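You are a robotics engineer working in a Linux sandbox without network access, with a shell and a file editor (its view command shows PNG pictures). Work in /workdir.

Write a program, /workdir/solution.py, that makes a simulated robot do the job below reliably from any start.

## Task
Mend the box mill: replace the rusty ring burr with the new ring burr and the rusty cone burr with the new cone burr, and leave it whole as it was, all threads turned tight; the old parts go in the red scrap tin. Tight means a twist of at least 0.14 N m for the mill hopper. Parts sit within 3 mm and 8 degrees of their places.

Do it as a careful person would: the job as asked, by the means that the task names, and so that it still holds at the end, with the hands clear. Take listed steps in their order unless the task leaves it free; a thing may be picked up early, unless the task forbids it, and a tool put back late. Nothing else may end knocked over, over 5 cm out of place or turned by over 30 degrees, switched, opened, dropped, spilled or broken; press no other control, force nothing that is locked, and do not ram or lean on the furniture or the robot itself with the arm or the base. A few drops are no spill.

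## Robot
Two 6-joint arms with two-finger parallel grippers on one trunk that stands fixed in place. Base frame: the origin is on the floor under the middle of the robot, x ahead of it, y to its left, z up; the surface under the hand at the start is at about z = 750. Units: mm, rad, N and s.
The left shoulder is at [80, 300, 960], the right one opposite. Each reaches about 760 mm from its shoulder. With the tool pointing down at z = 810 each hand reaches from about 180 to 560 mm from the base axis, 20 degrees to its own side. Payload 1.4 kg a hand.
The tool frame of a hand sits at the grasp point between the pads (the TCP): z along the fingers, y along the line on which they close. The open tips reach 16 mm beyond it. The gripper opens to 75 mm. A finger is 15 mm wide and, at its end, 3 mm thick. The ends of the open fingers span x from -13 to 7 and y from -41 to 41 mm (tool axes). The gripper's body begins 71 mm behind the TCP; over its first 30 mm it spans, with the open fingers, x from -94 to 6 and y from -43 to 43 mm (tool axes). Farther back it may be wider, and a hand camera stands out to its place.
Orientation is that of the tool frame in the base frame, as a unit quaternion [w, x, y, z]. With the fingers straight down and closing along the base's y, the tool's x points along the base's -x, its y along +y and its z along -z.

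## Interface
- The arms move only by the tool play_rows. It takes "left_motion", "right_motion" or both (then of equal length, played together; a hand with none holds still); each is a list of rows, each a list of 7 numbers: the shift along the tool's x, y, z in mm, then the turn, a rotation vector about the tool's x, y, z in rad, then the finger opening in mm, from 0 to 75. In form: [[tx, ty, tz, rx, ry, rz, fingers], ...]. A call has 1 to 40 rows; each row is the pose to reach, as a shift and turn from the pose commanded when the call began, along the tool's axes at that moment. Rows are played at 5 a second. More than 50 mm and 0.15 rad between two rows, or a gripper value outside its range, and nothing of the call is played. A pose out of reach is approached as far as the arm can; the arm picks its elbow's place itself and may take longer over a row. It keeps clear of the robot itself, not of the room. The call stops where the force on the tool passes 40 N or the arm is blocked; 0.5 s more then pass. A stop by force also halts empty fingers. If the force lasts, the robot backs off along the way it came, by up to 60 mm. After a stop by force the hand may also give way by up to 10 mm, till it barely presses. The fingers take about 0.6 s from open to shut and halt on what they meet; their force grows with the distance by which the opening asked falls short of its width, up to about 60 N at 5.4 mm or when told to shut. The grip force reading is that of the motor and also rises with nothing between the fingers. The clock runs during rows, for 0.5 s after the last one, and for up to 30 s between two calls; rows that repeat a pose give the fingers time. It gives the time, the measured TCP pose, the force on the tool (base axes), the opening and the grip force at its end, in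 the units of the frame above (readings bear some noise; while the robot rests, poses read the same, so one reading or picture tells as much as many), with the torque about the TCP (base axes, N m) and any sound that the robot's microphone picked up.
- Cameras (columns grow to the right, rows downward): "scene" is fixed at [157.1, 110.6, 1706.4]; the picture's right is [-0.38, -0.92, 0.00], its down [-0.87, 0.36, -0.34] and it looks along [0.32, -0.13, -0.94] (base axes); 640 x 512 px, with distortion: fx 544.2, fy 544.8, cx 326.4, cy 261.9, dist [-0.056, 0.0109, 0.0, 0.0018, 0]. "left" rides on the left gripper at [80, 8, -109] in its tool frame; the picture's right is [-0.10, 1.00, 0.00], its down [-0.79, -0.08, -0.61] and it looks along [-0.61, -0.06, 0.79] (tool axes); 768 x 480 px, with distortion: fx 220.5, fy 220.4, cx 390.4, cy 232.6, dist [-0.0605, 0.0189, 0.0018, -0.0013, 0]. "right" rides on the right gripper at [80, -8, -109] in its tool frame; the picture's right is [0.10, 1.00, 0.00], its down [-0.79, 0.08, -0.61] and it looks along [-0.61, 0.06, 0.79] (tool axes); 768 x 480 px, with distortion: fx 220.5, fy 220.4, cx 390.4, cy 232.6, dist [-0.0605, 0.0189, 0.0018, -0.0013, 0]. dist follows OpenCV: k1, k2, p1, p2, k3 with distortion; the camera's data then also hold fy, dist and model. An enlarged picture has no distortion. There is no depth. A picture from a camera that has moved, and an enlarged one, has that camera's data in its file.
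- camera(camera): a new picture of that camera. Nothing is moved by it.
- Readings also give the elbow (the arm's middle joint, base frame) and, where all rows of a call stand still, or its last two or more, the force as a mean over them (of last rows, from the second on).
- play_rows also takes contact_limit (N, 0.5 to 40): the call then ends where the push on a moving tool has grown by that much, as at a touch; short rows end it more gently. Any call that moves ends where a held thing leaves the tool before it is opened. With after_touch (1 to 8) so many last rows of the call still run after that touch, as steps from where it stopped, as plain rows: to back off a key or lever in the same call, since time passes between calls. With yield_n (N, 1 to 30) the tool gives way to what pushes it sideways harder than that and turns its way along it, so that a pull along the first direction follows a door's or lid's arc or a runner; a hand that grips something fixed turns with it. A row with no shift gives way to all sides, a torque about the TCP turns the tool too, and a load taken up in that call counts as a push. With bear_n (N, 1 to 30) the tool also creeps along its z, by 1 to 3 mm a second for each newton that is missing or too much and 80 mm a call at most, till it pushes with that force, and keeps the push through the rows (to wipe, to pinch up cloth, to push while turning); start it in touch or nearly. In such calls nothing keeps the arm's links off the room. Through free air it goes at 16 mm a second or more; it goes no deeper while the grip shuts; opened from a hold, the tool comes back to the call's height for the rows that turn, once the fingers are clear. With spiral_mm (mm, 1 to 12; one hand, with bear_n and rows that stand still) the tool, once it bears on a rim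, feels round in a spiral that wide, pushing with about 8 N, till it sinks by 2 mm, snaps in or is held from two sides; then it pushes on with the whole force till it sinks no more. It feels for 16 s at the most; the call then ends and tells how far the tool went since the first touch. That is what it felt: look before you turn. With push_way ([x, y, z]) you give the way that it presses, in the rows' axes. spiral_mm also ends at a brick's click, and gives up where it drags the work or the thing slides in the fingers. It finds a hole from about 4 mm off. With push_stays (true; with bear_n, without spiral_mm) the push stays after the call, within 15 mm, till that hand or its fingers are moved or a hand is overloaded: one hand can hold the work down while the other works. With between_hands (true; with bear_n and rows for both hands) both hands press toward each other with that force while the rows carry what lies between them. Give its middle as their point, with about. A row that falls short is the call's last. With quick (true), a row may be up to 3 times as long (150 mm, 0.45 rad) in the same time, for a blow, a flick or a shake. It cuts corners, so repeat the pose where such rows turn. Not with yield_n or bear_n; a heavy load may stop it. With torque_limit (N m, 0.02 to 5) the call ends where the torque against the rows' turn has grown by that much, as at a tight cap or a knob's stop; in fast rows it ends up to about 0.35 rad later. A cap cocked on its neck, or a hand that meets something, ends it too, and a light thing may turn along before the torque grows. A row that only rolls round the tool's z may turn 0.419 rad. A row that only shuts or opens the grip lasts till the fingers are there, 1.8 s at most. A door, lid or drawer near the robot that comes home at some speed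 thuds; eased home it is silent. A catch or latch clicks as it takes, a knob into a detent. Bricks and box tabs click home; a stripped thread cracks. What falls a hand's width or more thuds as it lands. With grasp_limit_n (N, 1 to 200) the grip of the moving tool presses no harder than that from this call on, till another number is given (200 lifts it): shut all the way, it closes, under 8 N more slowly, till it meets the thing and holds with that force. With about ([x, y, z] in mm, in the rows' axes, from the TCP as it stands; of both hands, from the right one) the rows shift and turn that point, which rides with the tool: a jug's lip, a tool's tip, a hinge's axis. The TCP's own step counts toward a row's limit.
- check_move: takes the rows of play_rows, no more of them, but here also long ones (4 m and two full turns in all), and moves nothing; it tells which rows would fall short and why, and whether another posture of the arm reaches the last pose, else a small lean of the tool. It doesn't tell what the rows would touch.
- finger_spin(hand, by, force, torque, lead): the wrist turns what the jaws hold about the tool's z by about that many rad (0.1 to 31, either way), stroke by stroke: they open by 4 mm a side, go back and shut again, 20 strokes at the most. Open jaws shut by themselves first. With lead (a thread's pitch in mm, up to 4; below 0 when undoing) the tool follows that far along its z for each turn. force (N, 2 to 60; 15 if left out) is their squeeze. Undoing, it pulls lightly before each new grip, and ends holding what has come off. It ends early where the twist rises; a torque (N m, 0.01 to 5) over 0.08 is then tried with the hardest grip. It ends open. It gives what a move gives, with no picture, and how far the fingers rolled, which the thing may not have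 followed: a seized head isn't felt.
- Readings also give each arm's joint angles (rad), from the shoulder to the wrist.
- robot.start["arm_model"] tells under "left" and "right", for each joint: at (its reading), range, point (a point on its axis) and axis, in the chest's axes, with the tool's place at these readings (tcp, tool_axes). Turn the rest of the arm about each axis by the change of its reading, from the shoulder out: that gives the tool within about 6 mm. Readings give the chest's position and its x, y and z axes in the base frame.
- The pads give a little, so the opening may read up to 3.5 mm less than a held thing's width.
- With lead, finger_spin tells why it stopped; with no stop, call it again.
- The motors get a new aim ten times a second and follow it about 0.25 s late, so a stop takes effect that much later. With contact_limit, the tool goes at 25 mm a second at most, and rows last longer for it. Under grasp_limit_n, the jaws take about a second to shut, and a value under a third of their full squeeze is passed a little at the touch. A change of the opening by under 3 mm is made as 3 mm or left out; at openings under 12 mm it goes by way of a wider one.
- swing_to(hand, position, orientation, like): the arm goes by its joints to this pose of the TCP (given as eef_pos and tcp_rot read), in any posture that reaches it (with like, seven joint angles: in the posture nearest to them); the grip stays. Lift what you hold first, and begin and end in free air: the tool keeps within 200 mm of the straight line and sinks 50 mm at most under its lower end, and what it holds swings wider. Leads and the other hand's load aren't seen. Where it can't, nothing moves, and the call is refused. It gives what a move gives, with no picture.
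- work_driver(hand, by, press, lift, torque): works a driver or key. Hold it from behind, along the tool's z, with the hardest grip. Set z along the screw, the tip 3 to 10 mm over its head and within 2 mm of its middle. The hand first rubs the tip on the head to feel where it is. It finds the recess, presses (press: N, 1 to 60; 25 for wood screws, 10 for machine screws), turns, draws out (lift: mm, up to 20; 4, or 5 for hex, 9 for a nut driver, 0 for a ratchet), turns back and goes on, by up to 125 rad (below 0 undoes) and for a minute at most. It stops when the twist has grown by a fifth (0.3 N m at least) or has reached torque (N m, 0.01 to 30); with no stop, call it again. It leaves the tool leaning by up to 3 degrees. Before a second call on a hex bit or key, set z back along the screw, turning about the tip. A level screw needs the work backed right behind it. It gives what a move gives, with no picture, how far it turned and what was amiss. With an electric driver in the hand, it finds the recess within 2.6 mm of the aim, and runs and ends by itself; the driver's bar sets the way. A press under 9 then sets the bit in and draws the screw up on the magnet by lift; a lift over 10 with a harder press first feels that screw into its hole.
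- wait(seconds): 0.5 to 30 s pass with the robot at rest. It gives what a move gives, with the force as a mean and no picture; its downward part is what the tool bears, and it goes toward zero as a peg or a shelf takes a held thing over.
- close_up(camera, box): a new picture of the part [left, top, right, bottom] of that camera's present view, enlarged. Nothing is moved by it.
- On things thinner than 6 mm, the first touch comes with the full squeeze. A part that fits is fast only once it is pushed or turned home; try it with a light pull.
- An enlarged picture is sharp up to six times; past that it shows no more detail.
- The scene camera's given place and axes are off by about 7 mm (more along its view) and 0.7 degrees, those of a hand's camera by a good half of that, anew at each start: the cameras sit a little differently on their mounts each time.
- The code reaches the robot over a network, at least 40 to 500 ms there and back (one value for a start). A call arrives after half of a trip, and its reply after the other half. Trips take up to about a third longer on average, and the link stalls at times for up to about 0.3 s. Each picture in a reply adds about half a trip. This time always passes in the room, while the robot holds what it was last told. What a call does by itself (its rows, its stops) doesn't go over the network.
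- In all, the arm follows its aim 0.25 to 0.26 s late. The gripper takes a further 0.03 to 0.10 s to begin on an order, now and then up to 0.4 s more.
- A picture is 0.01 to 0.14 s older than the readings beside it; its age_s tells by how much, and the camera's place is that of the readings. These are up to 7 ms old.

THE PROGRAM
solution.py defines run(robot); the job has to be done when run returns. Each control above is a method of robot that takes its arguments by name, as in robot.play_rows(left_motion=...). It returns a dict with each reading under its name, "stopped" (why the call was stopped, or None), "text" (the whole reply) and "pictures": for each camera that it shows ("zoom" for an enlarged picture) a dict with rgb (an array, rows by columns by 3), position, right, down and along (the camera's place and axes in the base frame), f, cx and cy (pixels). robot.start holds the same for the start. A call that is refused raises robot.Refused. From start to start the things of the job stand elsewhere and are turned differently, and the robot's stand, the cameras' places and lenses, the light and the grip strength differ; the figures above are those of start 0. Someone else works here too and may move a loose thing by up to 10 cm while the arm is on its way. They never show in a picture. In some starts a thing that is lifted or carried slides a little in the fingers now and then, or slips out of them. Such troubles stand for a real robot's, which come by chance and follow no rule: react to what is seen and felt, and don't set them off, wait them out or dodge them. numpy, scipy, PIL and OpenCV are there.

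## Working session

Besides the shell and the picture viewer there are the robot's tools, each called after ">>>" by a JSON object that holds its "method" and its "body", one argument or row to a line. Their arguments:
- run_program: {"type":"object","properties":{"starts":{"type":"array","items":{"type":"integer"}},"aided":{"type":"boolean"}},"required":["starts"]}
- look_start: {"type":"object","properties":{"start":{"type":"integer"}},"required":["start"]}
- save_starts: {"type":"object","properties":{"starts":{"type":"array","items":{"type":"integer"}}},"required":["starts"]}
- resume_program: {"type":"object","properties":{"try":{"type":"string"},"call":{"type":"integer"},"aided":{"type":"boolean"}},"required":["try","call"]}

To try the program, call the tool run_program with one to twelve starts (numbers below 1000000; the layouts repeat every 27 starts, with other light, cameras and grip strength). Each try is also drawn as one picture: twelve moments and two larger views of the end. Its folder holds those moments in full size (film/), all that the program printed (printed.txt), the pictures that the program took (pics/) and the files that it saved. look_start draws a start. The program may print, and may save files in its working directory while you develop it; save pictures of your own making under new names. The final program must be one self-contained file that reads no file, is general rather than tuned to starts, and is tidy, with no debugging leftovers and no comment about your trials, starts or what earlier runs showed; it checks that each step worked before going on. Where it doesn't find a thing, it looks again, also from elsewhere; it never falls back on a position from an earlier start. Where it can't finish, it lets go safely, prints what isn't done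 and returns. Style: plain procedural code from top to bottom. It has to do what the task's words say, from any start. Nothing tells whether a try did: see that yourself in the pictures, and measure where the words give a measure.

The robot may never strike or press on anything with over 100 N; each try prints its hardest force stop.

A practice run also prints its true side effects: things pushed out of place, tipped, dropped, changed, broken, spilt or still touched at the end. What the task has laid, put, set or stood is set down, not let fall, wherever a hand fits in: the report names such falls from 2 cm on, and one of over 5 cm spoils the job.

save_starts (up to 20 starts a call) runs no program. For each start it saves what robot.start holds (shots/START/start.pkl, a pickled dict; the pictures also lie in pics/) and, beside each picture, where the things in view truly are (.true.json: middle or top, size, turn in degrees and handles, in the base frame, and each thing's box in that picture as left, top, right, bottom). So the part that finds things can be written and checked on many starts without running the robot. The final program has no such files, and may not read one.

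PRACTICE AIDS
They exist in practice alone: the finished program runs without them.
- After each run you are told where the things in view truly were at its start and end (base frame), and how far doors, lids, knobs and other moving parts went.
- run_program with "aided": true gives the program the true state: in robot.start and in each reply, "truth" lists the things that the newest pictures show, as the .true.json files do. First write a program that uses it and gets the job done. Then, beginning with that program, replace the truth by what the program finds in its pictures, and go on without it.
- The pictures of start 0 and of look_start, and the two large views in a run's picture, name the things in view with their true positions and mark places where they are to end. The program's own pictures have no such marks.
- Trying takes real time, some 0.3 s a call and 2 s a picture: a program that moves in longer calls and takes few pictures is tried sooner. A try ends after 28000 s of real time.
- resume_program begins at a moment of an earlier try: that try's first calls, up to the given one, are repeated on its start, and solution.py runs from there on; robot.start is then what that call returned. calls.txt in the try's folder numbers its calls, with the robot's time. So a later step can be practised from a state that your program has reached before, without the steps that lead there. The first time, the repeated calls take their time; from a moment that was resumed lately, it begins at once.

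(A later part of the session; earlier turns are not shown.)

```bash
cd /workdir; cat > t1.py <<'E'
import pickle,json,numpy as np
from PIL import Image
import glob,os
ims=[]
for s in sorted(map(int,os.listdir('shots'))):
    T={}
    for c in('scene','left','right'):
        for x in json.load(open(f'shots/{s}/pics/000_{c}.true.json'))['things']:
            if 'centre' in x: T[x['name']]=x
    d=pickle.load(open(f'shots/{s}/start.pkl','rb'))
    f=lambda n:(' '.join('%d'%v for v in T[n]['centre'])+' y%d t%d'%(T[n]['yaw'],T[n]['tilt'])) if n in T else '-'
    print(s,'|'.join(f(n) for n in('box mill','red scrap tin','spares board','new ring burr','new cone burr','box mill leaflet')),'| cam',d['pictures']['scene']['position'].astype(int),int(d['pictures']['scene']['f']),'L',[int(v) for v in d['left_eef_pos']],'R',[int(v) for v in d['right_eef_pos']],d['chest position'])
    ims.append(d['pictures']['scene']['rgb'])
for j in range(0,len(ims),6):
    g=ims[j:j+6]
    while len(g)<6:g.append(g[0]*0)
    Image.fromarray(np.vstack([np.hstack(g[:3]),np.hstack(g[3:])])).save(f'm{j//6}.png')
E
python3 t1.py; python3 -c "
import json
for x in json.load(open('shots/2/pics/000_scene.true.json'))['things'][:4]+json.load(open('shots/6/pics/000_scene.true.json'))['things'][:4]: print(x)"
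```

```text
0 465 223 826 y-122 t0|550 15 764 y44 t0|488 -200 758 y-90 t0|485 -137 776 y26 t0|478 -212 783 y-171 t0|- | cam [ 157  110 1706] 544 L [396, 300, 883] R [398, -298, 883] [0.1, -0.2, 960.0]
1 482 287 826 y-77 t0|489 39 764 y-172 t0|488 -150 758 y-90 t0|514 -95 776 y161 t0|446 -210 783 y-4 t0|- | cam [  45  646 1675] 444 L [244, 599, 890] R [397, -300, 883] [-0.0, -0.2, 959.9]
2 522 373 826 y-119 t0|-|538 -100 758 y-90 t0|481 -149 770 y-141 t34|555 -71 783 y-87 t0|- | cam [ 220  731 1720] 655 L [212, 618, 881] R [398, -301, 883] [0.1, -0.1, 959.9]
3 549 174 826 y-145 t0|442 -61 764 y54 t0|488 -250 758 y-90 t0|516 -193 776 y178 t0|454 -273 783 y-63 t0|- | cam [ 162  364 1637] 644 L [396, 300, 890] R [399, -300, 883] [-0.1, -0.2, 960.0]
4 416 -60 826 y-176 t0|303 -266 764 y-166 t0|168 -451 758 y-135 t0|218 -479 771 y-102 t41|116 -486 783 y33 t0|537 -537 883 y-135 t0 | cam [-178 -453 1696] 554 L [397, 298, 884] R [397, -301, 883] [0.1, -0.0, 960.0]
6 456 351 826 y-76 t0|482 36 764 y113 t0|488 -150 758 y-90 t0|447 -158 776 y-126 t0|566 -107 759 y107 t97|- | cam [ -67  990 1837] 655 L [216, 616, 882] R [399, -301, 883] [0.1, -0.1, 959.9]
7 443 236 826 y-76 t0|456 -26 764 y165 t0|488 -200 758 y-90 t0|472 -187 776 y-5 t0|452 -133 783 y-4 t0|- | cam [ 319  -32 1759] 528 L [397, 300, 884] R [398, -301, 883] [0.1, 0.0, 959.9]
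8 479 -53 826 y-128 t0|542 -258 764 y6 t0|310 -380 758 y-135 t0|385 -405 770 y-141 t90|284 -429 783 y-98 t0|679 -466 883 y-135 t0 | cam [ 507  382 1685] 655 L [397, 300, 883] R [399, -301, 883] [-0.1, 0.0, 960.1]
9 431 229 826 y-53 t0|468 2 764 y37 t0|438 -200 758 y-90 t0|480 -145 776 y44 t0|452 -226 783 y-103 t0|- | cam [ 235 -132 1717] 489 L [397, 298, 884] R [396, -301, 883] [-0.1, 0.1, 960.0]
10 487 251 826 y-78 t0|621 -3 764 y-97 t0|538 -200 758 y-90 t0|484 -140 770 y-171 t36|505 -267 783 y96 t0|- | cam [ 265   21 1773] 549 L [397, 298, 883] R [397, -301, 883] [-0.1, -0.2, 959.9]
11 453 400 826 y-135 t0|499 91 764 y172 t0|488 -100 758 y-90 t0|475 -180 771 y-71 t40|567 -42 759 y76 t97|- | cam [  42  635 1707] 480 L [189, 624, 885] R [396, -300, 883] [-0.1, -0.0, 960.1]
12 485 191 826 y-68 t0|484 -16 764 y36 t0|488 -250 758 y-90 t0|457 -222 776 y-42 t0|488 -285 783 y0 t0|- | cam [ 188   85 1725] 543 L [399, 299, 883] R [394, -301, 883] [-0.1, 0.1, 960.0]
13 384 156 826 y-42 t0|477 -25 764 y-5 t0|488 -200 758 y-90 t0|528 -192 776 y10 t0|475 -300 759 y157 t97|- | cam [ 212 -101 1751] 613 L [398, 301, 883] R [396, -300, 883] [-0.0, 0.1, 959.8]
14 512 204 826 y-64 t0|561 -1 764 y-39 t0|488 -250 758 y-90 t0|529 -302 776 y-19 t0|407 -188 759 y-76 t97|- | cam [ 113 -678 1860] 655 L [397, 302, 883] R [399, -298, 883] [0.1, 0.1, 960.0]
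15 444 193 826 y-92 t0|613 92 764 y50 t0|538 -150 758 y-90 t0|497 -218 771 y-112 t40|502 -45 759 y19 t97|- | cam [ 199  -55 2116] 655 L [397, 299, 883] R [397, -298, 883] [-0.1, 0.2, 960.1]
16 454 183 826 y-97 t0|550 -51 764 y-48 t0|488 -250 758 y-90 t0|445 -215 776 y-165 t0|411 -276 759 y-107 t97|- | cam [  -8 -661 1141] 607 L [398, 297, 883] R [399, -299, 883] [0.1, -0.1, 960.0]
17 496 222 826 y-135 t0|499 17 764 y19 t0|538 -200 758 y-90 t0|516 -121 771 y-39 t43|507 -269 783 y71 t0|- | cam [ 354   98 1762] 487 L [399, 298, 882] R [397, -299, 883] [-0.0, 0.0, 959.8]
18 403 236 826 y-117 t0|468 44 764 y-180 t0|488 -150 758 y-90 t0|508 -148 776 y130 t0|417 -107 759 y-112 t97|- | cam [ 214   99 1769] 486 L [307, 301, 884] R [397, -301, 883] [0.1, 0.1, 960.2]
19 478 259 826 y-127 t0|467 -70 764 y81 t0|488 -250 758 y-90 t0|539 -190 770 y174 t39|453 -290 783 y-51 t0|- | cam [ 138  779 1577] 455 L [274, 586, 885] R [397, -300, 883] [-0.1, -0.2, 960.2]
20 491 297 826 y-81 t0|475 41 764 y-131 t0|488 -150 758 y-90 t0|461 -110 776 y-15 t0|565 -94 759 y-70 t97|- | cam [ 136  751 1641] 470 L [237, 607, 882] R [399, -297, 883] [0.1, 0.0, 960.1]
21 463 177 826 y-62 t0|538 -17 764 y-2 t0|488 -200 758 y-90 t0|439 -262 770 y-136 t38|523 -227 783 y104 t0|- | cam [ 295  -63 1737] 548 L [395, 300, 886] R [398, -299, 883] [-0.1, 0.1, 959.9]
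22 495 255 826 y-114 t0|402 8 764 y-126 t0|438 -250 758 y-90 t0|440 -342 770 y180 t90|453 -266 783 y92 t0|- | cam [  74  614 1685] 655 L [276, 582, 884] R [397, -301, 883] [-0.1, 0.1, 960.0]
23 460 259 826 y-55 t0|621 61 764 y180 t0|538 -100 758 y-90 t0|509 -120 776 y-57 t0|600 -211 759 y161 t97|- | cam [ -48  917 1879] 643 L [256, 596, 885] R [399, -300, 883] [-0.2, -0.0, 960.0]
24 518 244 826 y-68 t0|618 27 764 y-81 t0|538 -200 758 y-90 t0|517 -137 776 y54 t0|540 -248 783 y-136 t0|- | cam [ 349 -111 1747] 489 L [399, 298, 883] R [396, -298, 883] [-0.0, -0.1, 959.9]
25 450 246 826 y-109 t0|404 -26 764 y34 t0|438 -250 758 y-90 t0|455 -212 776 y-10 t0|457 -302 783 y-9 t0|760 -50 883 y-90 t0 | cam [ 127   -4 2097] 655 L [307, 298, 884] R [395, -301, 883] [0.1, 0.1, 960.1]
26 482 234 826 y-123 t0|410 13 764 y-153 t0|438 -200 758 y-90 t0|408 -218 776 y169 t0|474 -245 783 y141 t0|- | cam [ 263   68 1729] 521 L [399, 300, 883] R [397, -299, 883] [-0.0, -0.1, 960.0]
27 465 223 826 y-122 t0|550 15 764 y44 t0|488 -200 758 y-90 t0|485 -137 776 y26 t0|478 -212 783 y-171 t0|- | cam [ 156  104 1707] 547 L [396, 300, 884] R [398, -299, 883] [0.2, 0.0, 959.9]
28 482 287 826 y-77 t0|489 39 764 y-172 t0|488 -150 758 y-90 t0|514 -95 776 y161 t0|446 -210 783 y-4 t0|- | cam [ 227 -132 1848] 540 L [244, 599, 893] R [397, -301, 883] [0.2, -0.2, 960.0]
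29 522 373 826 y-119 t0|-|538 -100 758 y-90 t0|481 -149 770 y-141 t34|555 -71 783 y-87 t0|- | cam [ 120  787 1627] 475 L [212, 618, 881] R [398, -301, 883] [0.1, 0.2, 959.9]
30 549 174 826 y-145 t0|442 -61 764 y54 t0|488 -250 758 y-90 t0|516 -193 776 y178 t0|454 -273 783 y-63 t0|- | cam [  89  252 2047] 655 L [394, 300, 887] R [398, -300, 883] [-0.0, 0.1, 960.1]
31 416 -60 826 y-176 t0|303 -266 764 y-166 t0|168 -451 758 y-135 t0|218 -479 771 y-102 t41|-|537 -537 883 y-135 t0 | cam [ 447  825 2311] 655 L [397, 298, 883] R [398, -301, 883] [-0.0, 0.1, 959.8]
32 485 301 826 y-141 t0|567 96 764 y91 t0|488 -150 758 y-90 t0|530 -80 770 y152 t37|473 -89 783 y93 t0|- | cam [ 265  506 1622] 655 L [306, 301, 884] R [398, -302, 883] [-0.1, 0.1, 959.9]
33 456 351 826 y-76 t0|482 36 764 y113 t0|488 -150 758 y-90 t0|447 -158 776 y-126 t0|566 -107 759 y107 t97|- | cam [ 107  805 1589] 474 L [216, 616, 882] R [399, -301, 882] [-0.0, -0.1, 959.9]
34 443 236 826 y-76 t0|456 -26 764 y165 t0|488 -200 758 y-90 t0|472 -187 776 y-5 t0|452 -133 783 y-4 t0|- | cam [ 232   17 1739] 577 L [397, 300, 883] R [398, -299, 883] [0.0, -0.1, 959.8]
35 479 -53 826 y-128 t0|542 -258 764 y6 t0|310 -380 758 y-135 t0|385 -405 770 y-141 t90|284 -429 783 y-98 t0|679 -466 883 y-135 t0 | cam [ 599  382 1664] 655 L [397, 298, 883] R [399, -302, 883] [0.1, 0.0, 959.9]
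59 485 301 826 y-141 t0|567 96 764 y91 t0|488 -150 758 y-90 t0|530 -80 770 y152 t37|473 -89 783 y93 t0|- | cam [ 205  523 1588] 651 L [306, 299, 884] R [398, -301, 883] [0.1, 0.1, 960.1]
{'name': 'box mill', 'centre': [522.0, 373.0, 826.0], 'size': [110.0, 110.0, 152.0], 'yaw': -119.0, 'tilt': 0, 'foot_top_z': [750.0, 902.0], 'box': [203, 348, 301, 456]}
{'name': 'new ring burr', 'centre': [481.0, -149.0, 770.0], 'size': [42.0, 42.0, 20.0], 'yaw': -141.0, 'tilt': 34, 'foot_top_z': [745.0, 794.0], 'box': [395, 187, 417, 211]}
{'name': 'new cone burr', 'centre': [555.0, -71.0, 783.0], 'size': [22.0, 22.0, 34.0], 'yaw': -87.0, 'tilt': 0, 'foot_top_z': [766.0, 800.0], 'box': [349, 198, 362, 218]}
{'name': 'mill hopper', 'centre': [522.0, 373.0, 860.0], 'size': [58.0, 58.0, 50.0], 'yaw': -119.0, 'tilt': 0, 'foot_top_z': [835.0, 885.0], 'box': [226, 353, 269, 405]}
{'name': 'box mill', 'centre': [456.0, 351.0, 826.0], 'size': [110.0, 110.0, 152.0], 'yaw': -76.0, 'tilt': 0, 'foot_top_z': [750.0, 902.0], 'box': [227, 285, 294, 339]}
{'name': 'new ring burr', 'centre': [447.0, -158.0, 776.0], 'size': [42.0, 42.0, 20.0], 'yaw': -126.0, 'tilt': 0, 'foot_top_z': [766.0, 786.0], 'box': [374, 172, 391, 189]}
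{'name': 'new cone burr', 'centre': [566.0, -107.0, 759.0], 'size': [22.0, 22.0, 34.0], 'yaw': 107.0, 'tilt': 97, 'foot_top_z': [743.0, 776.0], 'box': [323, 176, 338, 187]}
{'name': 'mill hopper', 'centre': [456.0, 351.0, 860.0], 'size': [58.0, 58.0, 50.0], 'yaw': -76.0, 'tilt': 0, 'foot_top_z': [835.0, 885.0], 'box': [244, 275, 276, 314]}
```

View /workdir/m1.png

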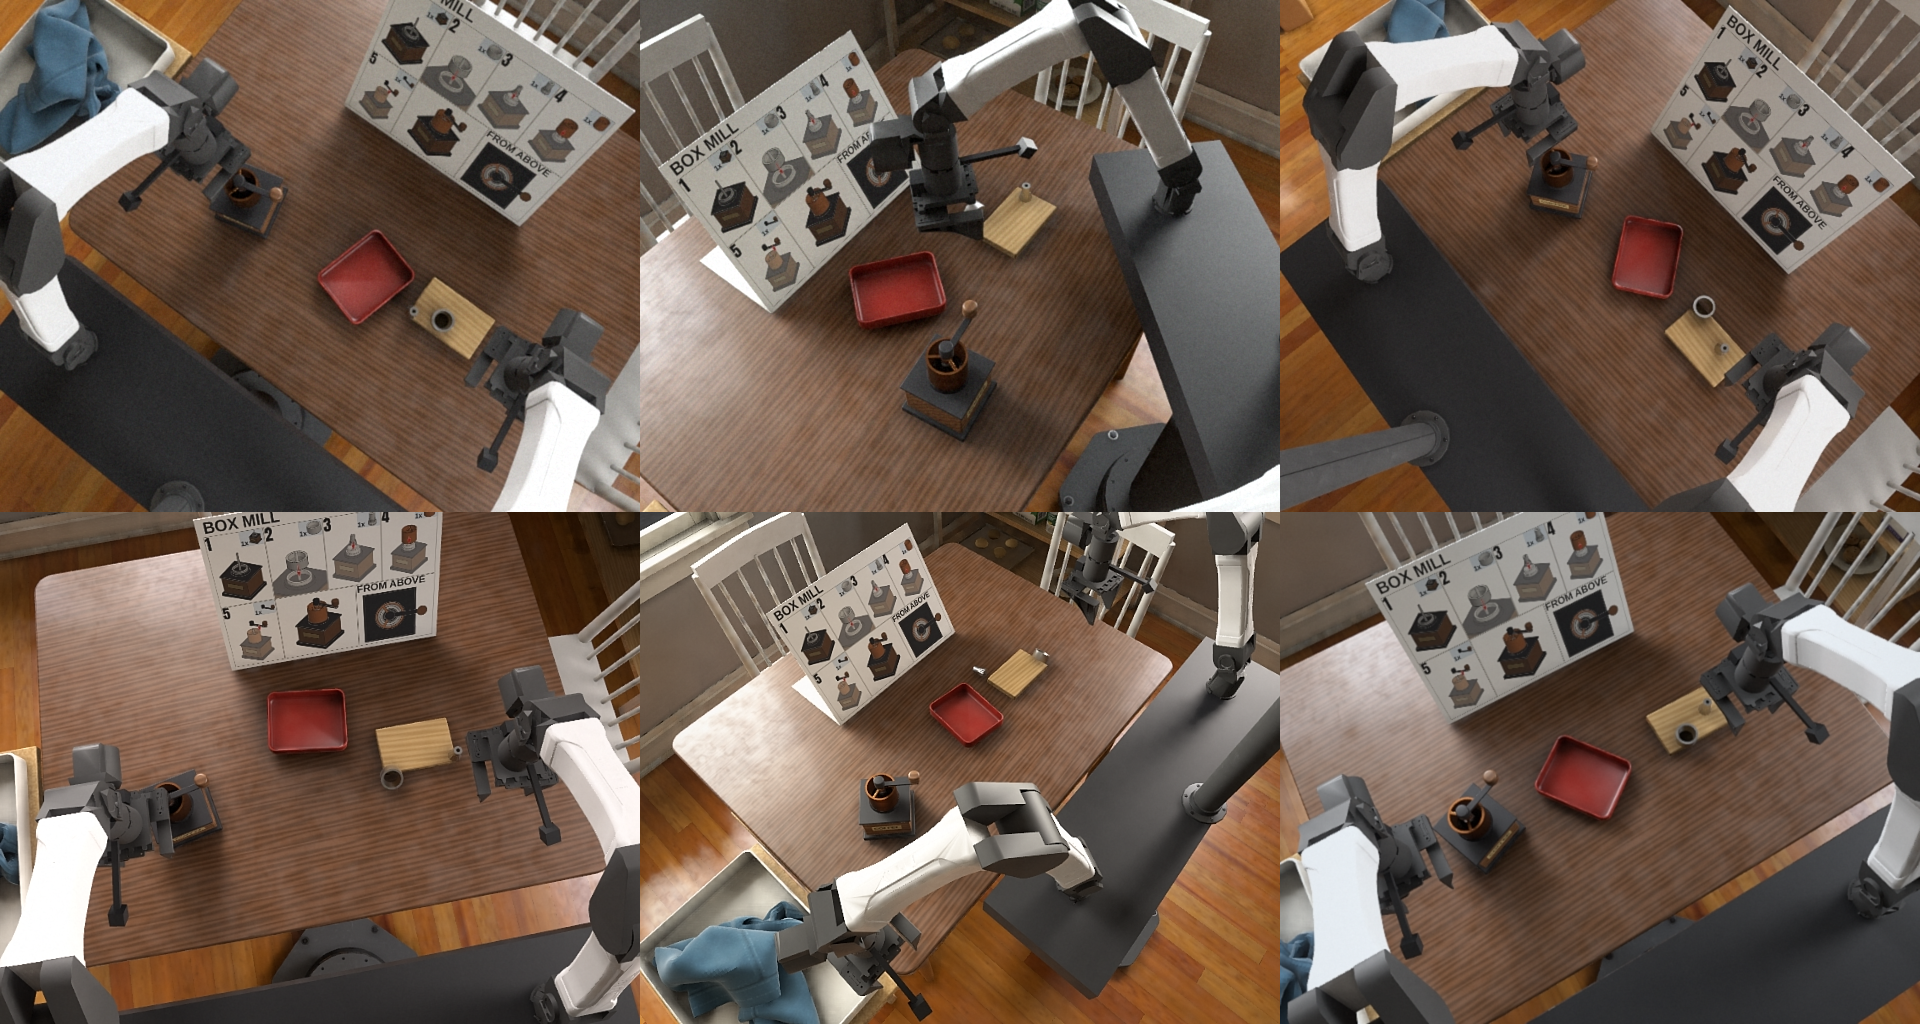

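View /workdir/m2.png

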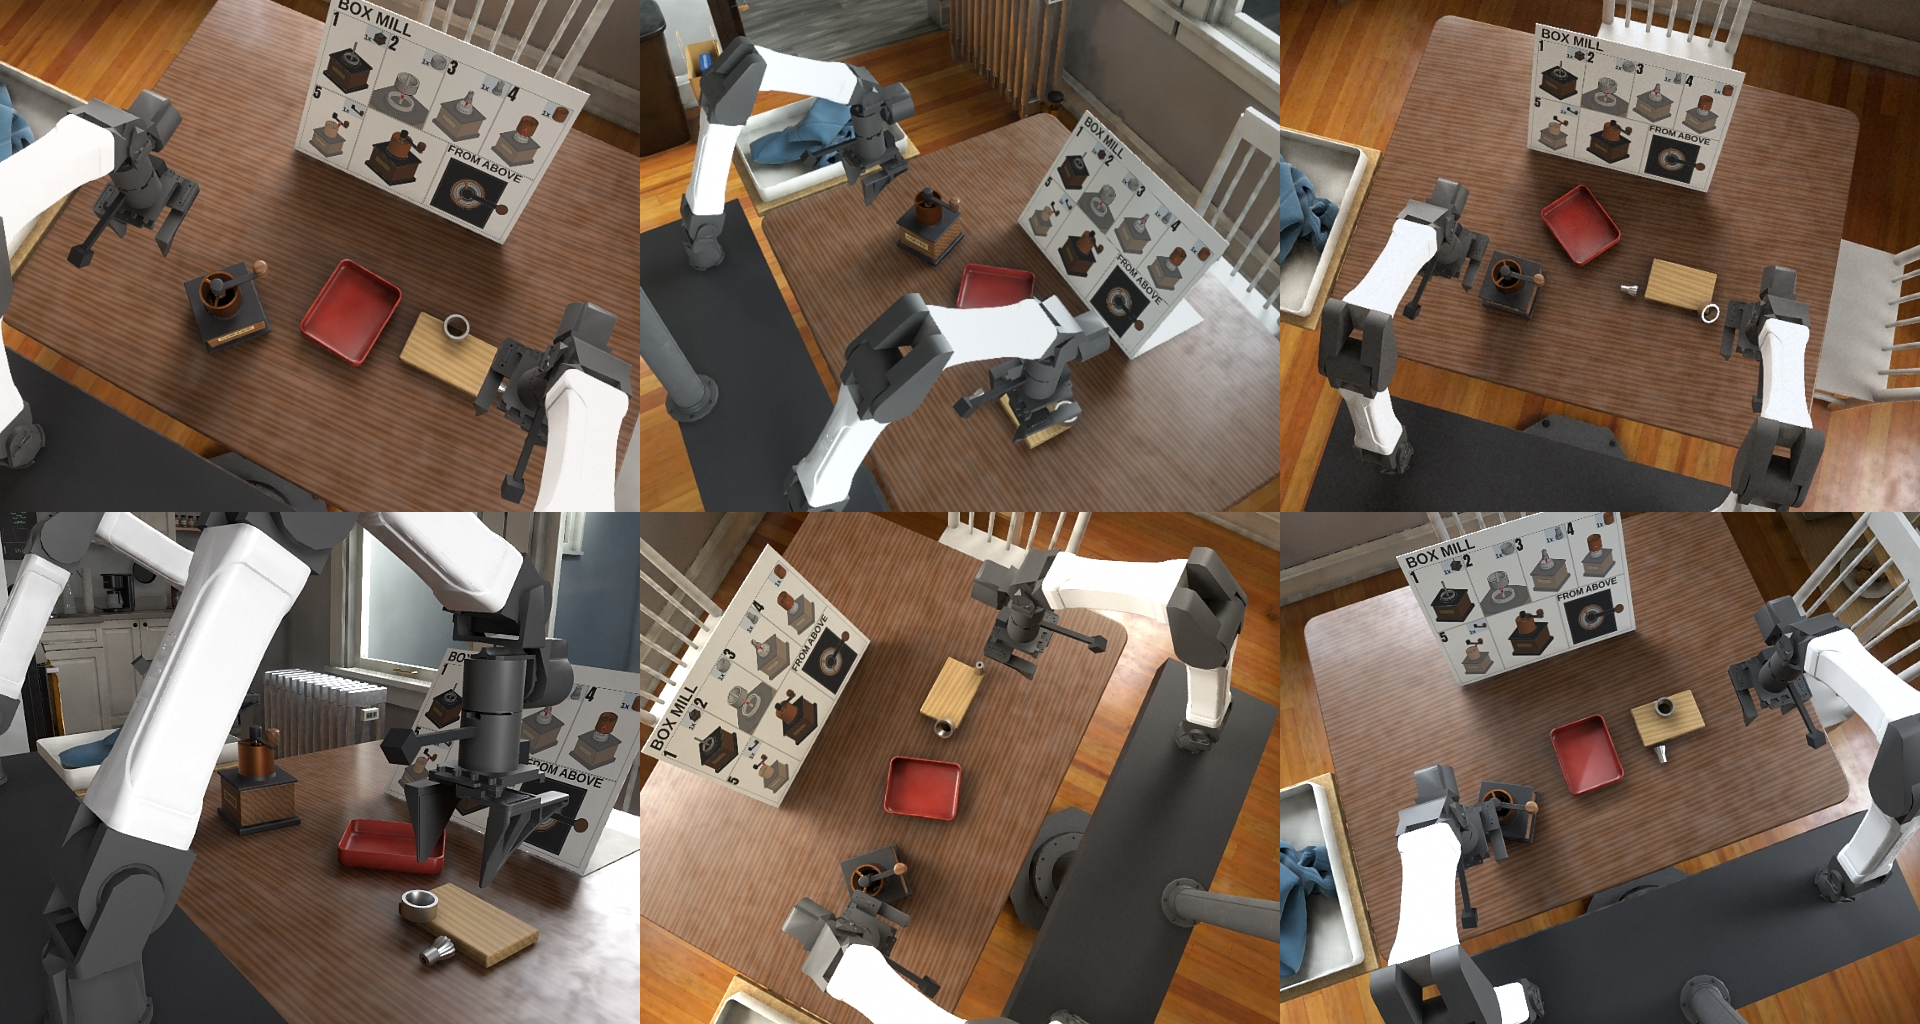

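```bash
cd /workdir; cat > solution.py <<'E'
import numpy as np, time, os, sys
def run(robot):
    print(os.getcwd(), os.listdir('.'), os.cpu_count(), [a for a in dir(robot) if not a.startswith('_')])
    print(robot.start.keys())
    T=robot.start['truth']
    print(T)
    r=robot.camera(camera='scene')
    print(r['text']); print(r.keys())
    for box in ([205,195,335,299],[390,365,490,465]):
        r=robot.close_up(camera='scene',box=box)
        print(r['text']); print({k:(v if k!='rgb' else v.shape) for k,v in r['pictures']['zoom'].items()})
    r=robot.close_up(camera='left',box=[128,120,384,360])
    print({k:(v if k!='rgb' else v.shape) for k,v in r['pictures']['zoom'].items()})
    r=robot.close_up(camera='right',box=[340,100,468,180])
    print({k:(v if k!='rgb' else v.shape) for k,v in r['pictures']['zoom'].items()})
    r=robot.play_rows(left_motion=[[0,0,-20,0,0,0,75],[0,0,-40,0,0,0,75]])
    print(r['text']); print(r.keys(), r['pictures'].keys())
    r=robot.check_move(left_motion=[[0,0,-200,0,0,0,75],[-400,0,-40,0,0,0,75]])
    print(r)
E
```

```text
(no output)
```

>>> {"method": "run_program", "body": {
  "starts": [16],
  "aided": true
}}

```text
start 16: the program ran to its end; ended at 4 s after 7 calls; force stops 0; side effects: none; picture: runs/003_start16/film.png
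truly, at the start (base frame, mm): box mill middle [454.0, 183.0, 826.0], turned -97.0 degrees; new ring burr middle [445.0, -215.0, 776.0], turned -165.0 degrees; new cone burr middle [411.0, -276.0, 759.0], turned -107.0 degrees; mill hopper middle [454.0, 183.0, 860.0], turned -97.0 degrees; mill crank middle [449.0, 149.0, 906.0], turned -97.0 degrees; rusty cone burr middle [454.0, 183.0, 852.0], turned -97.0 degrees; red scrap tin top [550.0, -51.0, 754.0], turned -48.0 degrees; spares board middle [488.0, -250.0, 758.0], turned -90.0 degrees; red scrap tin middle [550.0, -51.0, 764.0], turned -48.0 degrees; shallow washing basket middle [410.0, 640.0, 772.0], turned 0.0 degrees; blue gym shorts middle [420.0, 648.0, 785.0], its own corners (two of the hem, then the upper outer ends) [[451.0, 691.0, 755.0], [353.0, 671.0, 755.0], [354.0, 709.0, 774.0], [430.0, 758.0, 756.0]], the middle of its top edge [334.0, 646.0, 807.0], 21% lying open
truly, at the end (base frame, mm): box mill middle [454.0, 183.0, 826.0], turned -97.0 degrees; new ring burr middle [445.0, -215.0, 776.0], turned -165.0 degrees; new cone burr middle [411.0, -276.0, 759.0], turned -107.0 degrees; mill hopper middle [454.0, 183.0, 860.0], turned -97.0 degrees; mill crank middle [449.0, 149.0, 906.0], turned -97.0 degrees; rusty cone burr middle [454.0, 183.0, 852.0], turned -97.0 degrees; red scrap tin top [550.0, -51.0, 754.0], turned -48.0 degrees; spares board middle [488.0, -250.0, 758.0], turned -90.0 degrees; red scrap tin middle [550.0, -51.0, 764.0], turned -48.0 degrees; blue gym shorts middle [420.0, 648.0, 785.0], its own corners (two of the hem, then the upper outer ends) [[451.0, 691.0, 755.0], [353.0, 671.0, 755.0], [354.0, 709.0, 774.0], [430.0, 758.0, 756.0]], the middle of its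 top edge [334.0, 646.0, 807.0], 21% lying open; shallow washing basket middle [410.0, 640.0, 772.0], turned 0.0 degrees
orce', 'left_torque', 'left_grip_width', 'left_grasp_force', 'left_joint angles', 'left_elbow', 'right_eef_pos', 'right_tcp_rot', 'right_contact_force', 'right_torque', 'right_grip_width', 'right_grasp_force', 'right_joint angles', 'right_elbow', "left joints allow a turn about the tool's z of", 'chest position', 'chest axes', 'truth', 'pictures']) dict_keys([])
{'stopped': None, 'text': 'left hand would fall short: row 1, 2 (row 1: joint 4 at its end (1 is at the shoulder); short by 115.0 mm and 0.0 rad; no clear posture reaches the last pose from here)', 'left hand would fall short': 'row 1, 2 (row 1: joint 4 at its end (1 is at the shoulder); short by 115.0 mm and 0.0 rad; no clear posture reaches the last pose from here)', 'truth': [{'name': 'box mill', 'centre': [454.0, 183.0, 826.0], 'size': [110.0, 110.0, 152.0], 'yaw': -97.0, 'tilt': 0, 'foot_top_z': [750.0, 902.0]}, {'name': 'new ring burr', 'centre': [445.0, -215.0, 776.0], 'size': [42.0, 42.0, 20.0], 'yaw': -165.0, 'tilt': 0, 'foot_top_z': [766.0, 786.0]}, {'name': 'new cone burr', 'centre': [411.0, -276.0, 759.0], 'size': [22.0, 22.0, 34.0], 'yaw': -107.0, 'tilt': 97, 'foot_top_z': [743.0, 776.0]}, {'name': 'mill hopper', 'centre': [454.0, 183.0, 860.0], 'size': [58.0, 58.0, 50.0], 'yaw': -97.0, 'tilt': 0, 'foot_top_z': [835.0, 885.0]}, {'name': 'mill crank', 'centre': [449.0, 149.0, 906.0], 'size': [89.0, 22.0, 30.0], 'yaw': -97.0, 'tilt': 0, 'foot_top_z': [891.0, 921.0]}, {'name': 'rusty cone burr', 'centre': [454.0, 183.0, 852.0], 'size': [22.0, 22.0, 34.0], 'yaw': -97.0, 'tilt': 0, 'foot_top_z': [835.0, 869.0]}, {'name': 'red scrap tin', 'top': [550.0, -51.0, 754.0], 'size': [138.0, 108.0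], 'yaw': -48.0}, {'name': 'spares board', 'centre': [488.0, -250.0, 758.0], 'size': [140.0, 90.0, 16.0], 'yaw': -90.0, 'tilt': 0, 'foot_top_z': [750.0, 766.0]}, {'name': 'red scrap tin', 'centre': [550.0, -51.0, 764.0], 'size': [150.0, 120.0, 28.0], 'yaw': -48.0, 'tilt': 0, 'foot_top_z': [750.0, 778.0]}, {'name': 'blue gym shorts', 'centre': [420.0, 648.0, 785.0], 'corners': [[568.0, 767.0, 764.0], [250.0, 707.0, 768.0], [240.0, 628.0, 781.0], [467.0, 522.0, 761.0]], 'top_z': 856.0, 'own_corners': [[451.0, 691.0, 755.0], [353.0, 671.0, 755.0], [354.0, 709.0, 774.0], [430.0, 758.0, 756.0]], 'lies_open': 0.21, 'neck': [334.0, 646.0, 807.0]}, {'name': 'shallow washing basket', 'centre': [410.0, 640.0, 772.0], 'size': [385.0, 280.0, 45.0], 'yaw': 0.0, 'tilt': 0, 'foot_top_z': [750.0, 795.0]}], 'pictures': {}}
```

```bash
cd /workdir; ls -R runs/003_start16 | head -40; cut -c1-900 runs/003_start16/printed.txt | head -70; cat runs/003_start16/calls.txt | cut -c1-200
```

```text
runs/003_start16:
calls.txt
film
film.png
pics
printed.txt
solution.py

runs/003_start16/film:
00_0s.png
01_0s.png
02_0s.png
03_0s.png
04_0s.png
05_0s.png
06_0s.png
07_0s.png
08_0s.png
09_4s.png
10_4s.png
11_4s.png

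runs/003_start16/pics:
000_left.json
000_left.png
000_right.json
000_right.png
000_scene.json
000_scene.png
001_scene.json
001_scene.png
002_zoom.json
002_zoom.png
003_zoom.json
003_zoom.png
004_zoom.json
004_zoom.png
005_zoom.json
005_zoom.png
/workdir/runs/003_start16 ['.link', 'solution.py', 'printed.txt', 'pics'] 2 ['Refused', 'start']
dict_keys(['stopped', 'text', 'time_s', 'left_eef_pos', 'left_tcp_rot', 'left_contact_force', 'left_torque', 'left_grip_width', 'left_grasp_force', 'left_joint angles', 'left_elbow', 'right_eef_pos', 'right_tcp_rot', 'right_contact_force', 'right_torque', 'right_grip_width', 'right_grasp_force', 'right_joint angles', 'right_elbow', 'chest position', 'chest axes', 'truth', 'pictures', 'arm_model'])
[{'name': 'box mill', 'centre': [454.0, 183.0, 826.0], 'size': [110.0, 110.0, 152.0], 'yaw': -97.0, 'tilt': 0, 'foot_top_z': [750.0, 902.0]}, {'name': 'new ring burr', 'centre': [445.0, -215.0, 776.0], 'size': [42.0, 42.0, 20.0], 'yaw': -165.0, 'tilt': 0, 'foot_top_z': [766.0, 786.0]}, {'name': 'new cone burr', 'centre': [411.0, -276.0, 759.0], 'size': [22.0, 22.0, 34.0], 'yaw': -107.0, 'tilt': 97, 'foot_top_z': [743.0, 776.0]}, {'name': 'mill hopper', 'centre': [454.0, 183.0, 860.0], 'size': [58.0, 58.0, 50.0], 'yaw': -97.0, 'tilt': 0, 'foot_top_z': [835.0, 885.0]}, {'name': 'mill crank', 'centre': [449.0, 149.0, 906.0], 'size': [89.0, 22.0, 30.0], 'yaw': -97.0, 'tilt': 0, 'foot_top_z': [891.0, 921.0]}, {'name': 'rusty cone burr', 'centre': [454.0, 183.0, 852.0], 'size': [22.0, 22.0, 34.0], 'yaw': -97.0, 'tilt': 0, 'foot_top_z': [835.0, 869.0]}, {'name': 'red scrap tin', 'top': [550.0, 
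taken
dict_keys(['stopped', 'text', 'taken', 'truth', 'pictures'])
4.90 times; it has an f, cx and cy of its own
{'position': array([  -8.3, -661. , 1141.4]), 'right': array([ 0.817 , -0.5767,  0.    ]), 'down': array([-0.1765, -0.25  , -0.952 ]), 'along': array([ 0.549 ,  0.7778, -0.306 ]), 'f': 2977.8, 'cx': 597.8, 'cy': 329.2, 'age_s': 0.047, 'rgb': (512, 640, 3)}
5.04 times; it has an f, cx and cy of its own
{'position': array([  -8.3, -661. , 1141.4]), 'right': array([ 0.817 , -0.5767,  0.    ]), 'down': array([-0.1765, -0.25  , -0.952 ]), 'along': array([ 0.549 ,  0.7778, -0.306 ]), 'f': 3061.7, 'cx': -256.2, 'cy': -520.2, 'age_s': 0.106, 'rgb': (512, 640, 3)}
{'position': array([318.1, 306.7, 991.3]), 'right': array([ 0.1036,  0.9946, -0.0062]), 'down': array([ 0.7867, -0.0781,  0.6122]), 'along': array([ 0.6085, -0.0683, -0.7907]), 'f': 421.7, 'cx': 652.5, 'cy': 227.1, 'age_s': 0.021, 'rgb': (480, 768, 3)}
{'position': array([ 317.5, -306.5,  991.8]), 'right': array([-0.1035,  0.9947, -0.0043]), 'down': array([0.7833, 0.0843, 0.616 ]), 'along': array([ 0.613 ,  0.0604, -0.7878]), 'f': 1260.4, 'cx': 302.4, 'cy': 782.4, 'age_s': 0.027, 'rgb': (480, 768, 3)}
time_s: 3.4
left_eef_pos: [397.9, 298.6, 920.8]
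left_tcp_rot: [-0.004, 0.003, 1.0, -0.003]
left_contact_force: [-6.9, -0.8, -2.4]
left_torque: [0.0, -0.05, 0.03]
left_grip_width: 74.9
left_grasp_force: 0.1
left_joint angles: [0.002, 0.447, 0.0, 1.513, 1.189, 1.566, -0.002]
left_elbow: [194.0, 300.1, 1198.0]
right_eef_pos: [399.5, -299.4, 883.1]
right_tcp_rot: [0.003, -0.003, 1.0, -0.002]
right_contact_force: [-0.8, -1.0, -0.3]
right_torque: [0.0, 0.0, -0.02]
right_grip_width: 74.9
right_grasp_force: 0.0
right_joint angles: [0.003, 0.473, 0.0, 1.623, 1.038, 1.574, -0.002]
right_elbow: [200.0, -299.0, 1195.0]
left joints allow a turn about the tool's z of: [2.094, -2.094]
chest position: [0.1, -0.1, 960.0]
chest axes: [[1.0, 0.0, 0.0], [0.0, 1.0, 0.0], [0.0, 0.0, 1.0]]
dict_keys(['stopped', 'text', 'time_s', 'left_eef_pos', 'left_tcp_rot', 'left_contact_force', 'left_torque', 'left_grip_width', 'left_grasp_force', 'left_joint angles', 'left_elbow', 'right_eef_pos', 'right_tcp_rot', 'right_contact_force', 'right_torque', 'right_grip_width', 'right_grasp_force', 'right_joint angles', 'right_elbow', "left joints allow a turn about the tool's z of", 'chest position', 'chest axes', 'truth', 'pictures']) dict_keys([])
{'stopped': None, 'text': 'left hand would fall short: row 1, 2 (row 1: joint 4 at its end (1 is at the shoulder); short by 115.0 mm and 0.0 rad; no clear posture reaches the last pose from here)', 'left hand would fall short': 'row 1, 2 (row 1: joint 4 at its end (1 is at the shoulder); short by 115.0 mm and 0.0 rad; no clear posture reaches the last pose from here)', 'truth': [{'name': 'box mill', 'centre': [454.0, 183.0, 826.0], 'size': [110.0, 110.0, 152.0], 'yaw': -97.0, 'tilt': 0, 'foot_top_z': [750.0, 902.0]}, {'name': 'new ring burr', 'centre': [445.0, -215.0, 776.0], 'size': [42.0, 42.0, 20.0], 'yaw': -165.0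, 'tilt': 0, 'foot_top_z': [766.0, 786.0]}, {'name': 'new cone burr', 'centre': [411.0, -276.0, 759.0], 'size': [22.0, 22.0, 34.0], 'yaw': -107.0, 'tilt': 97, 'foot_top_z': [743.0, 776.0]}, {'name': 'mill hopper', 'centre': [454.0, 183.0, 860.0], 'size': [58.0, 58.0, 50.0], '
1 0.2 s camera
2 0.7 s close_up
3 1.1 s close_up
4 1.6 s close_up
5 2.1 s close_up
6 3.4 s play_rows
7 3.7 s check_move
```

```bash
cd /workdir; python3 -c "
from PIL import Image
import numpy as np
a=[Image.open(f'runs/003_start16/pics/00{i}_zoom.png').convert('RGB') for i in (2,3)]
Image.fromarray(np.hstack([np.array(x) for x in a])).resize((1920,768),Image.LANCZOS).save('v.png')
a=[Image.open(f'runs/003_start16/pics/00{i}_zoom.png').convert('RGB') for i in (4,5)]
Image.fromarray(np.hstack([np.array(x) for x in a])).save('v2.png')
"
```

```text
(no output)
```

View /workdir/v.png

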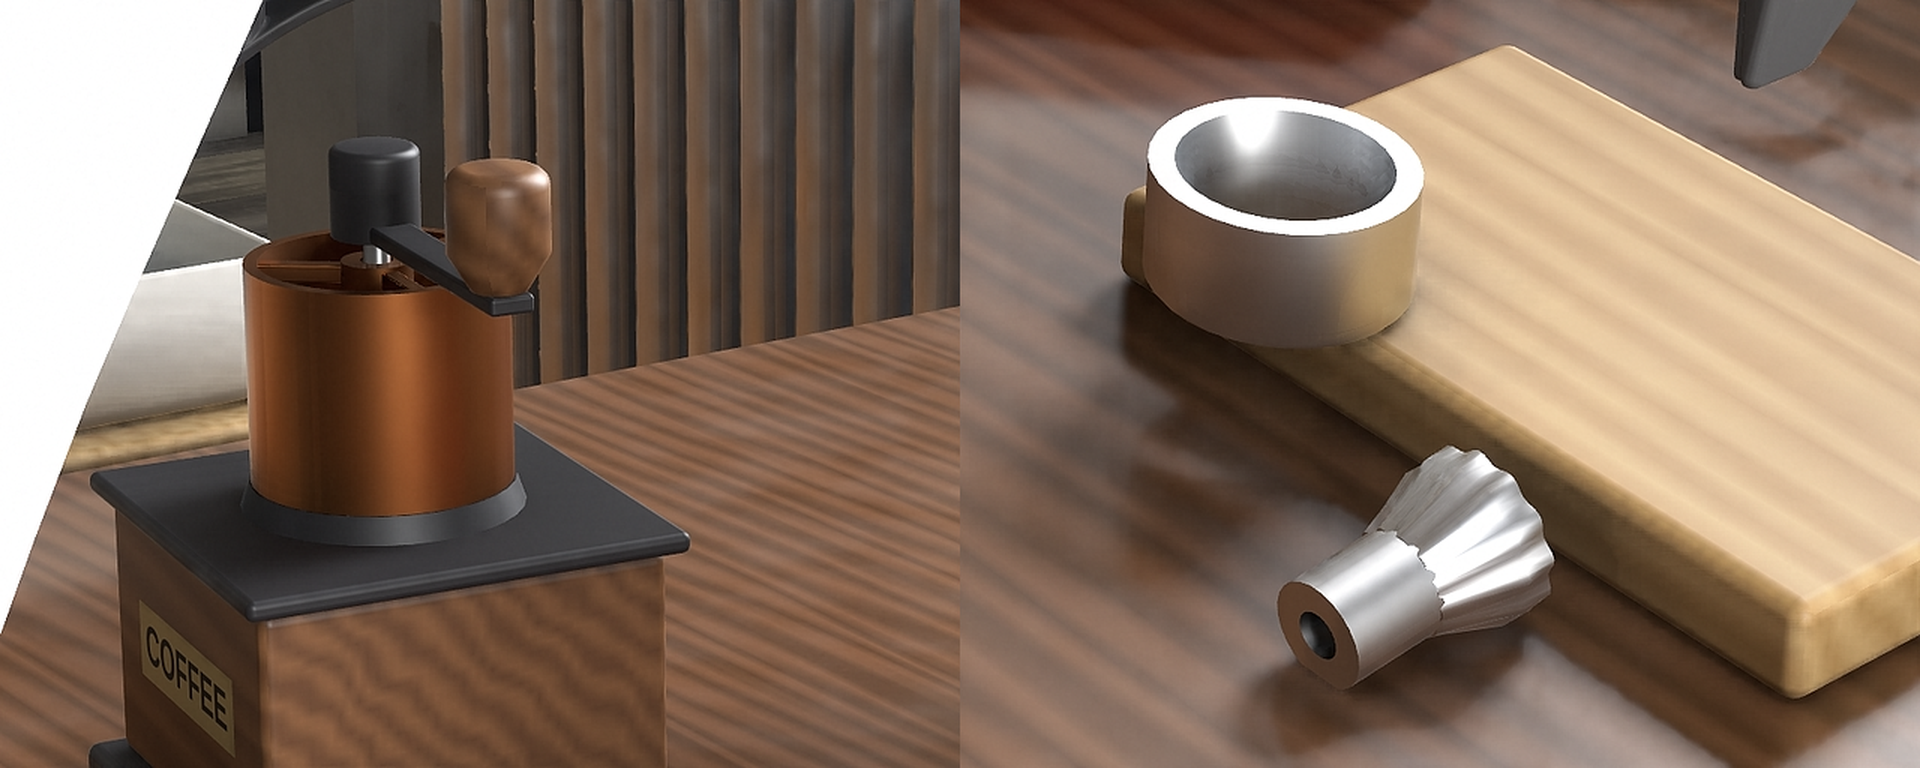

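View /workdir/v2.png

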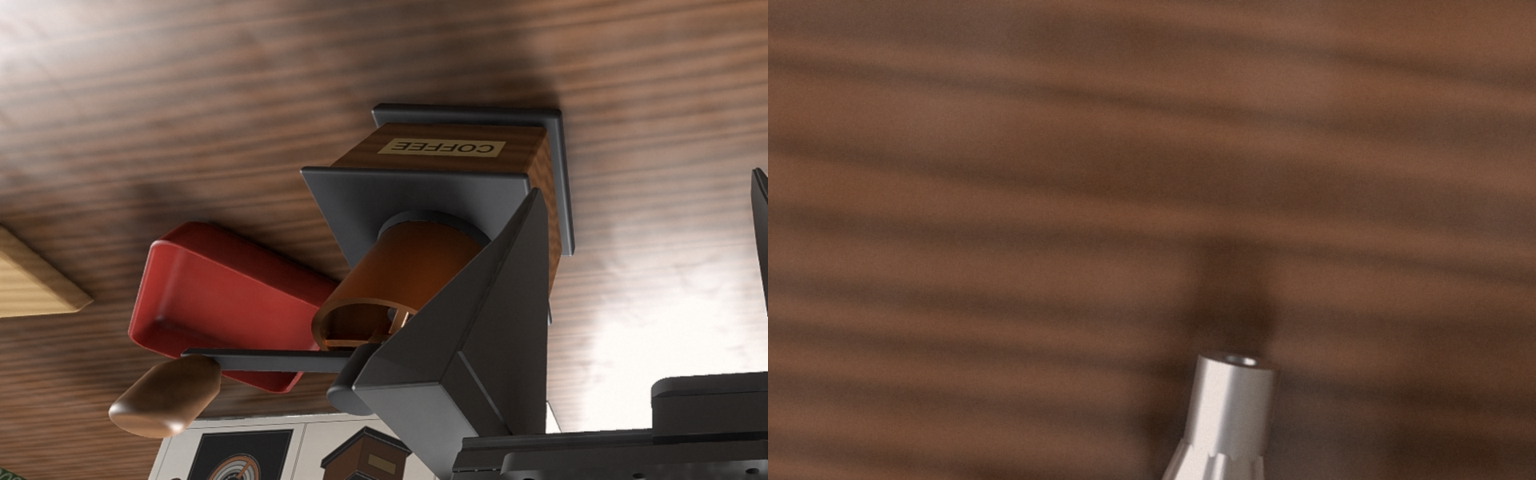

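```bash
mkdir -p /workdir/dev; cd /workdir/dev; cat > kin0.py <<'E'
import numpy as np,pickle,os
from scipy.spatial.transform import Rotation as Rot
np.set_printoptions(precision=3,suppress=True,linewidth=160)
J=[0,1,3,4,5,6]
def fk(m,q):
    R=np.eye(3);p=np.zeros(3)
    for j in J:
        a=np.array(m['axis'][j]);a/=np.linalg.norm(a);c=np.array(m['point'][j])
        Rj=Rot.from_rotvec(a*(q[j]-m['at'][j])).as_matrix()
        p=p+R@(c-Rj@c);R=R@Rj
    return R@np.array(m['tool_axes']).T, R@np.array(m['tcp'])+p
def zero(m,q0):
    R=np.eye(3);p=np.zeros(3);out=[]
    for j in J:
        a=np.array(m['axis'][j]);a/=np.linalg.norm(a);c=np.array(m['point'][j])
        out.append(np.r_[R@c+p,R@a])
        Rj=Rot.from_rotvec(a*(q0[j]-m['at'][j])).as_matrix()
        p=p+R@(c-Rj@c);R=R@Rj
    return np.array(out),fk(m,q0)
if __name__=='__main__':
  for s in (0,2,7):
    d=pickle.load(open(f'../shots/{s}/start.pkl','rb'))
    for a in('left','right'):
        o,(R,p)=zero(d['arm_model'][a],[0,0,0,np.pi/2,np.pi/2,np.pi/2,0])
        print(s,a);print(o,p,R.ravel(),d['arm_model'][a]['range'][0])
E
python3 kin0.py
```

```text
0 left
[[ 60.    300.    -40.9     0.      0.     -1.   ]
 [ 80.    299.934   0.      0.      1.      0.   ]
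 [ 79.991 299.936 263.959   0.      1.      0.   ]
 [324.955 299.933 324.015   0.      1.     -0.   ]
 [364.435 300.004 249.969   1.     -0.     -0.   ]
 [324.961 299.983 214.713  -0.     -0.      1.   ]] [281.004 299.965  83.725] [-1.  0.  0.  0.  1.  0. -0.  0. -1.] [-2.58309, 3.01942]
0 right
[[  60.    -300.     -40.9      0.       0.       1.   ]
 [  80.    -299.958   -0.      -0.       1.       0.   ]
 [  80.032 -300.017  264.004   -0.       1.       0.   ]
 [ 324.976 -299.911  324.019   -0.       1.      -0.   ]
 [ 364.49  -299.929  250.026   -1.      -0.      -0.   ]
 [ 324.995 -299.949  214.717    0.       0.      -1.   ]] [ 281.015 -299.942   83.7  ] [-1. -0.  0. -0.  1.  0. -0.  0. -1.] [-2.58309, 3.01942]
2 left
[[ 60.    300.    -40.9     0.      0.     -1.   ]
 [ 80.034 299.988   0.     -0.      1.      0.   ]
 [ 79.968 300.003 264.017  -0.      1.     -0.   ]
 [325.008 300.028 324.007  -0.      1.      0.   ]
 [364.458 300.015 250.069   1.      0.      0.   ]
 [324.999 300.013 214.705  -0.      0.      1.   ]] [281.007 300.036  83.692] [-1. -0.  0. -0.  1. -0. -0. -0. -1.] [-2.58309, 3.01942]
2 right
[[  60.    -300.     -40.9      0.       0.       1.   ]
 [  80.    -299.934    0.      -0.       1.       0.   ]
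 [  80.023 -299.947  264.053   -0.       1.       0.   ]
 [ 325.077 -299.944  323.98    -0.       1.       0.   ]
 [ 364.516 -300.013  250.001   -1.      -0.       0.   ]
 [ 325.035 -299.945  214.68    -0.      -0.      -1.   ]] [ 281.005 -300.01    83.756] [-1. -0. -0. -0.  1. -0.  0. -0. -1.] [-2.58309, 3.01942]
7 left
[[ 60.    300.    -40.9     0.      0.     -1.   ]
 [ 80.    299.934   0.      0.      1.      0.   ]
 [ 80.05  299.938 264.044   0.      1.      0.   ]
 [325.054 299.934 323.984   0.      1.      0.   ]
 [364.526 300.004 250.028   1.     -0.     -0.   ]
 [325.055 299.971 214.682   0.      0.      1.   ]] [281.033 300.029  83.72 ] [-1.  0. -0.  0.  1. -0.  0. -0. -1.] [-2.58309, 3.01942]
7 right
[[  60.    -300.     -40.9      0.       0.       1.   ]
 [  80.    -299.948    0.       0.       1.       0.   ]
 [  80.029 -300.022  264.05     0.       1.       0.   ]
 [ 325.053 -299.988  323.978    0.       1.       0.   ]
 [ 364.518 -299.985  250.013   -1.       0.       0.   ]
 [ 325.05  -300.029  214.678   -0.       0.      -1.   ]] [ 280.966 -299.989   83.737] [-1. -0. -0. -0.  1.  0.  0. -0. -1.] [-2.58309, 3.01942]
```

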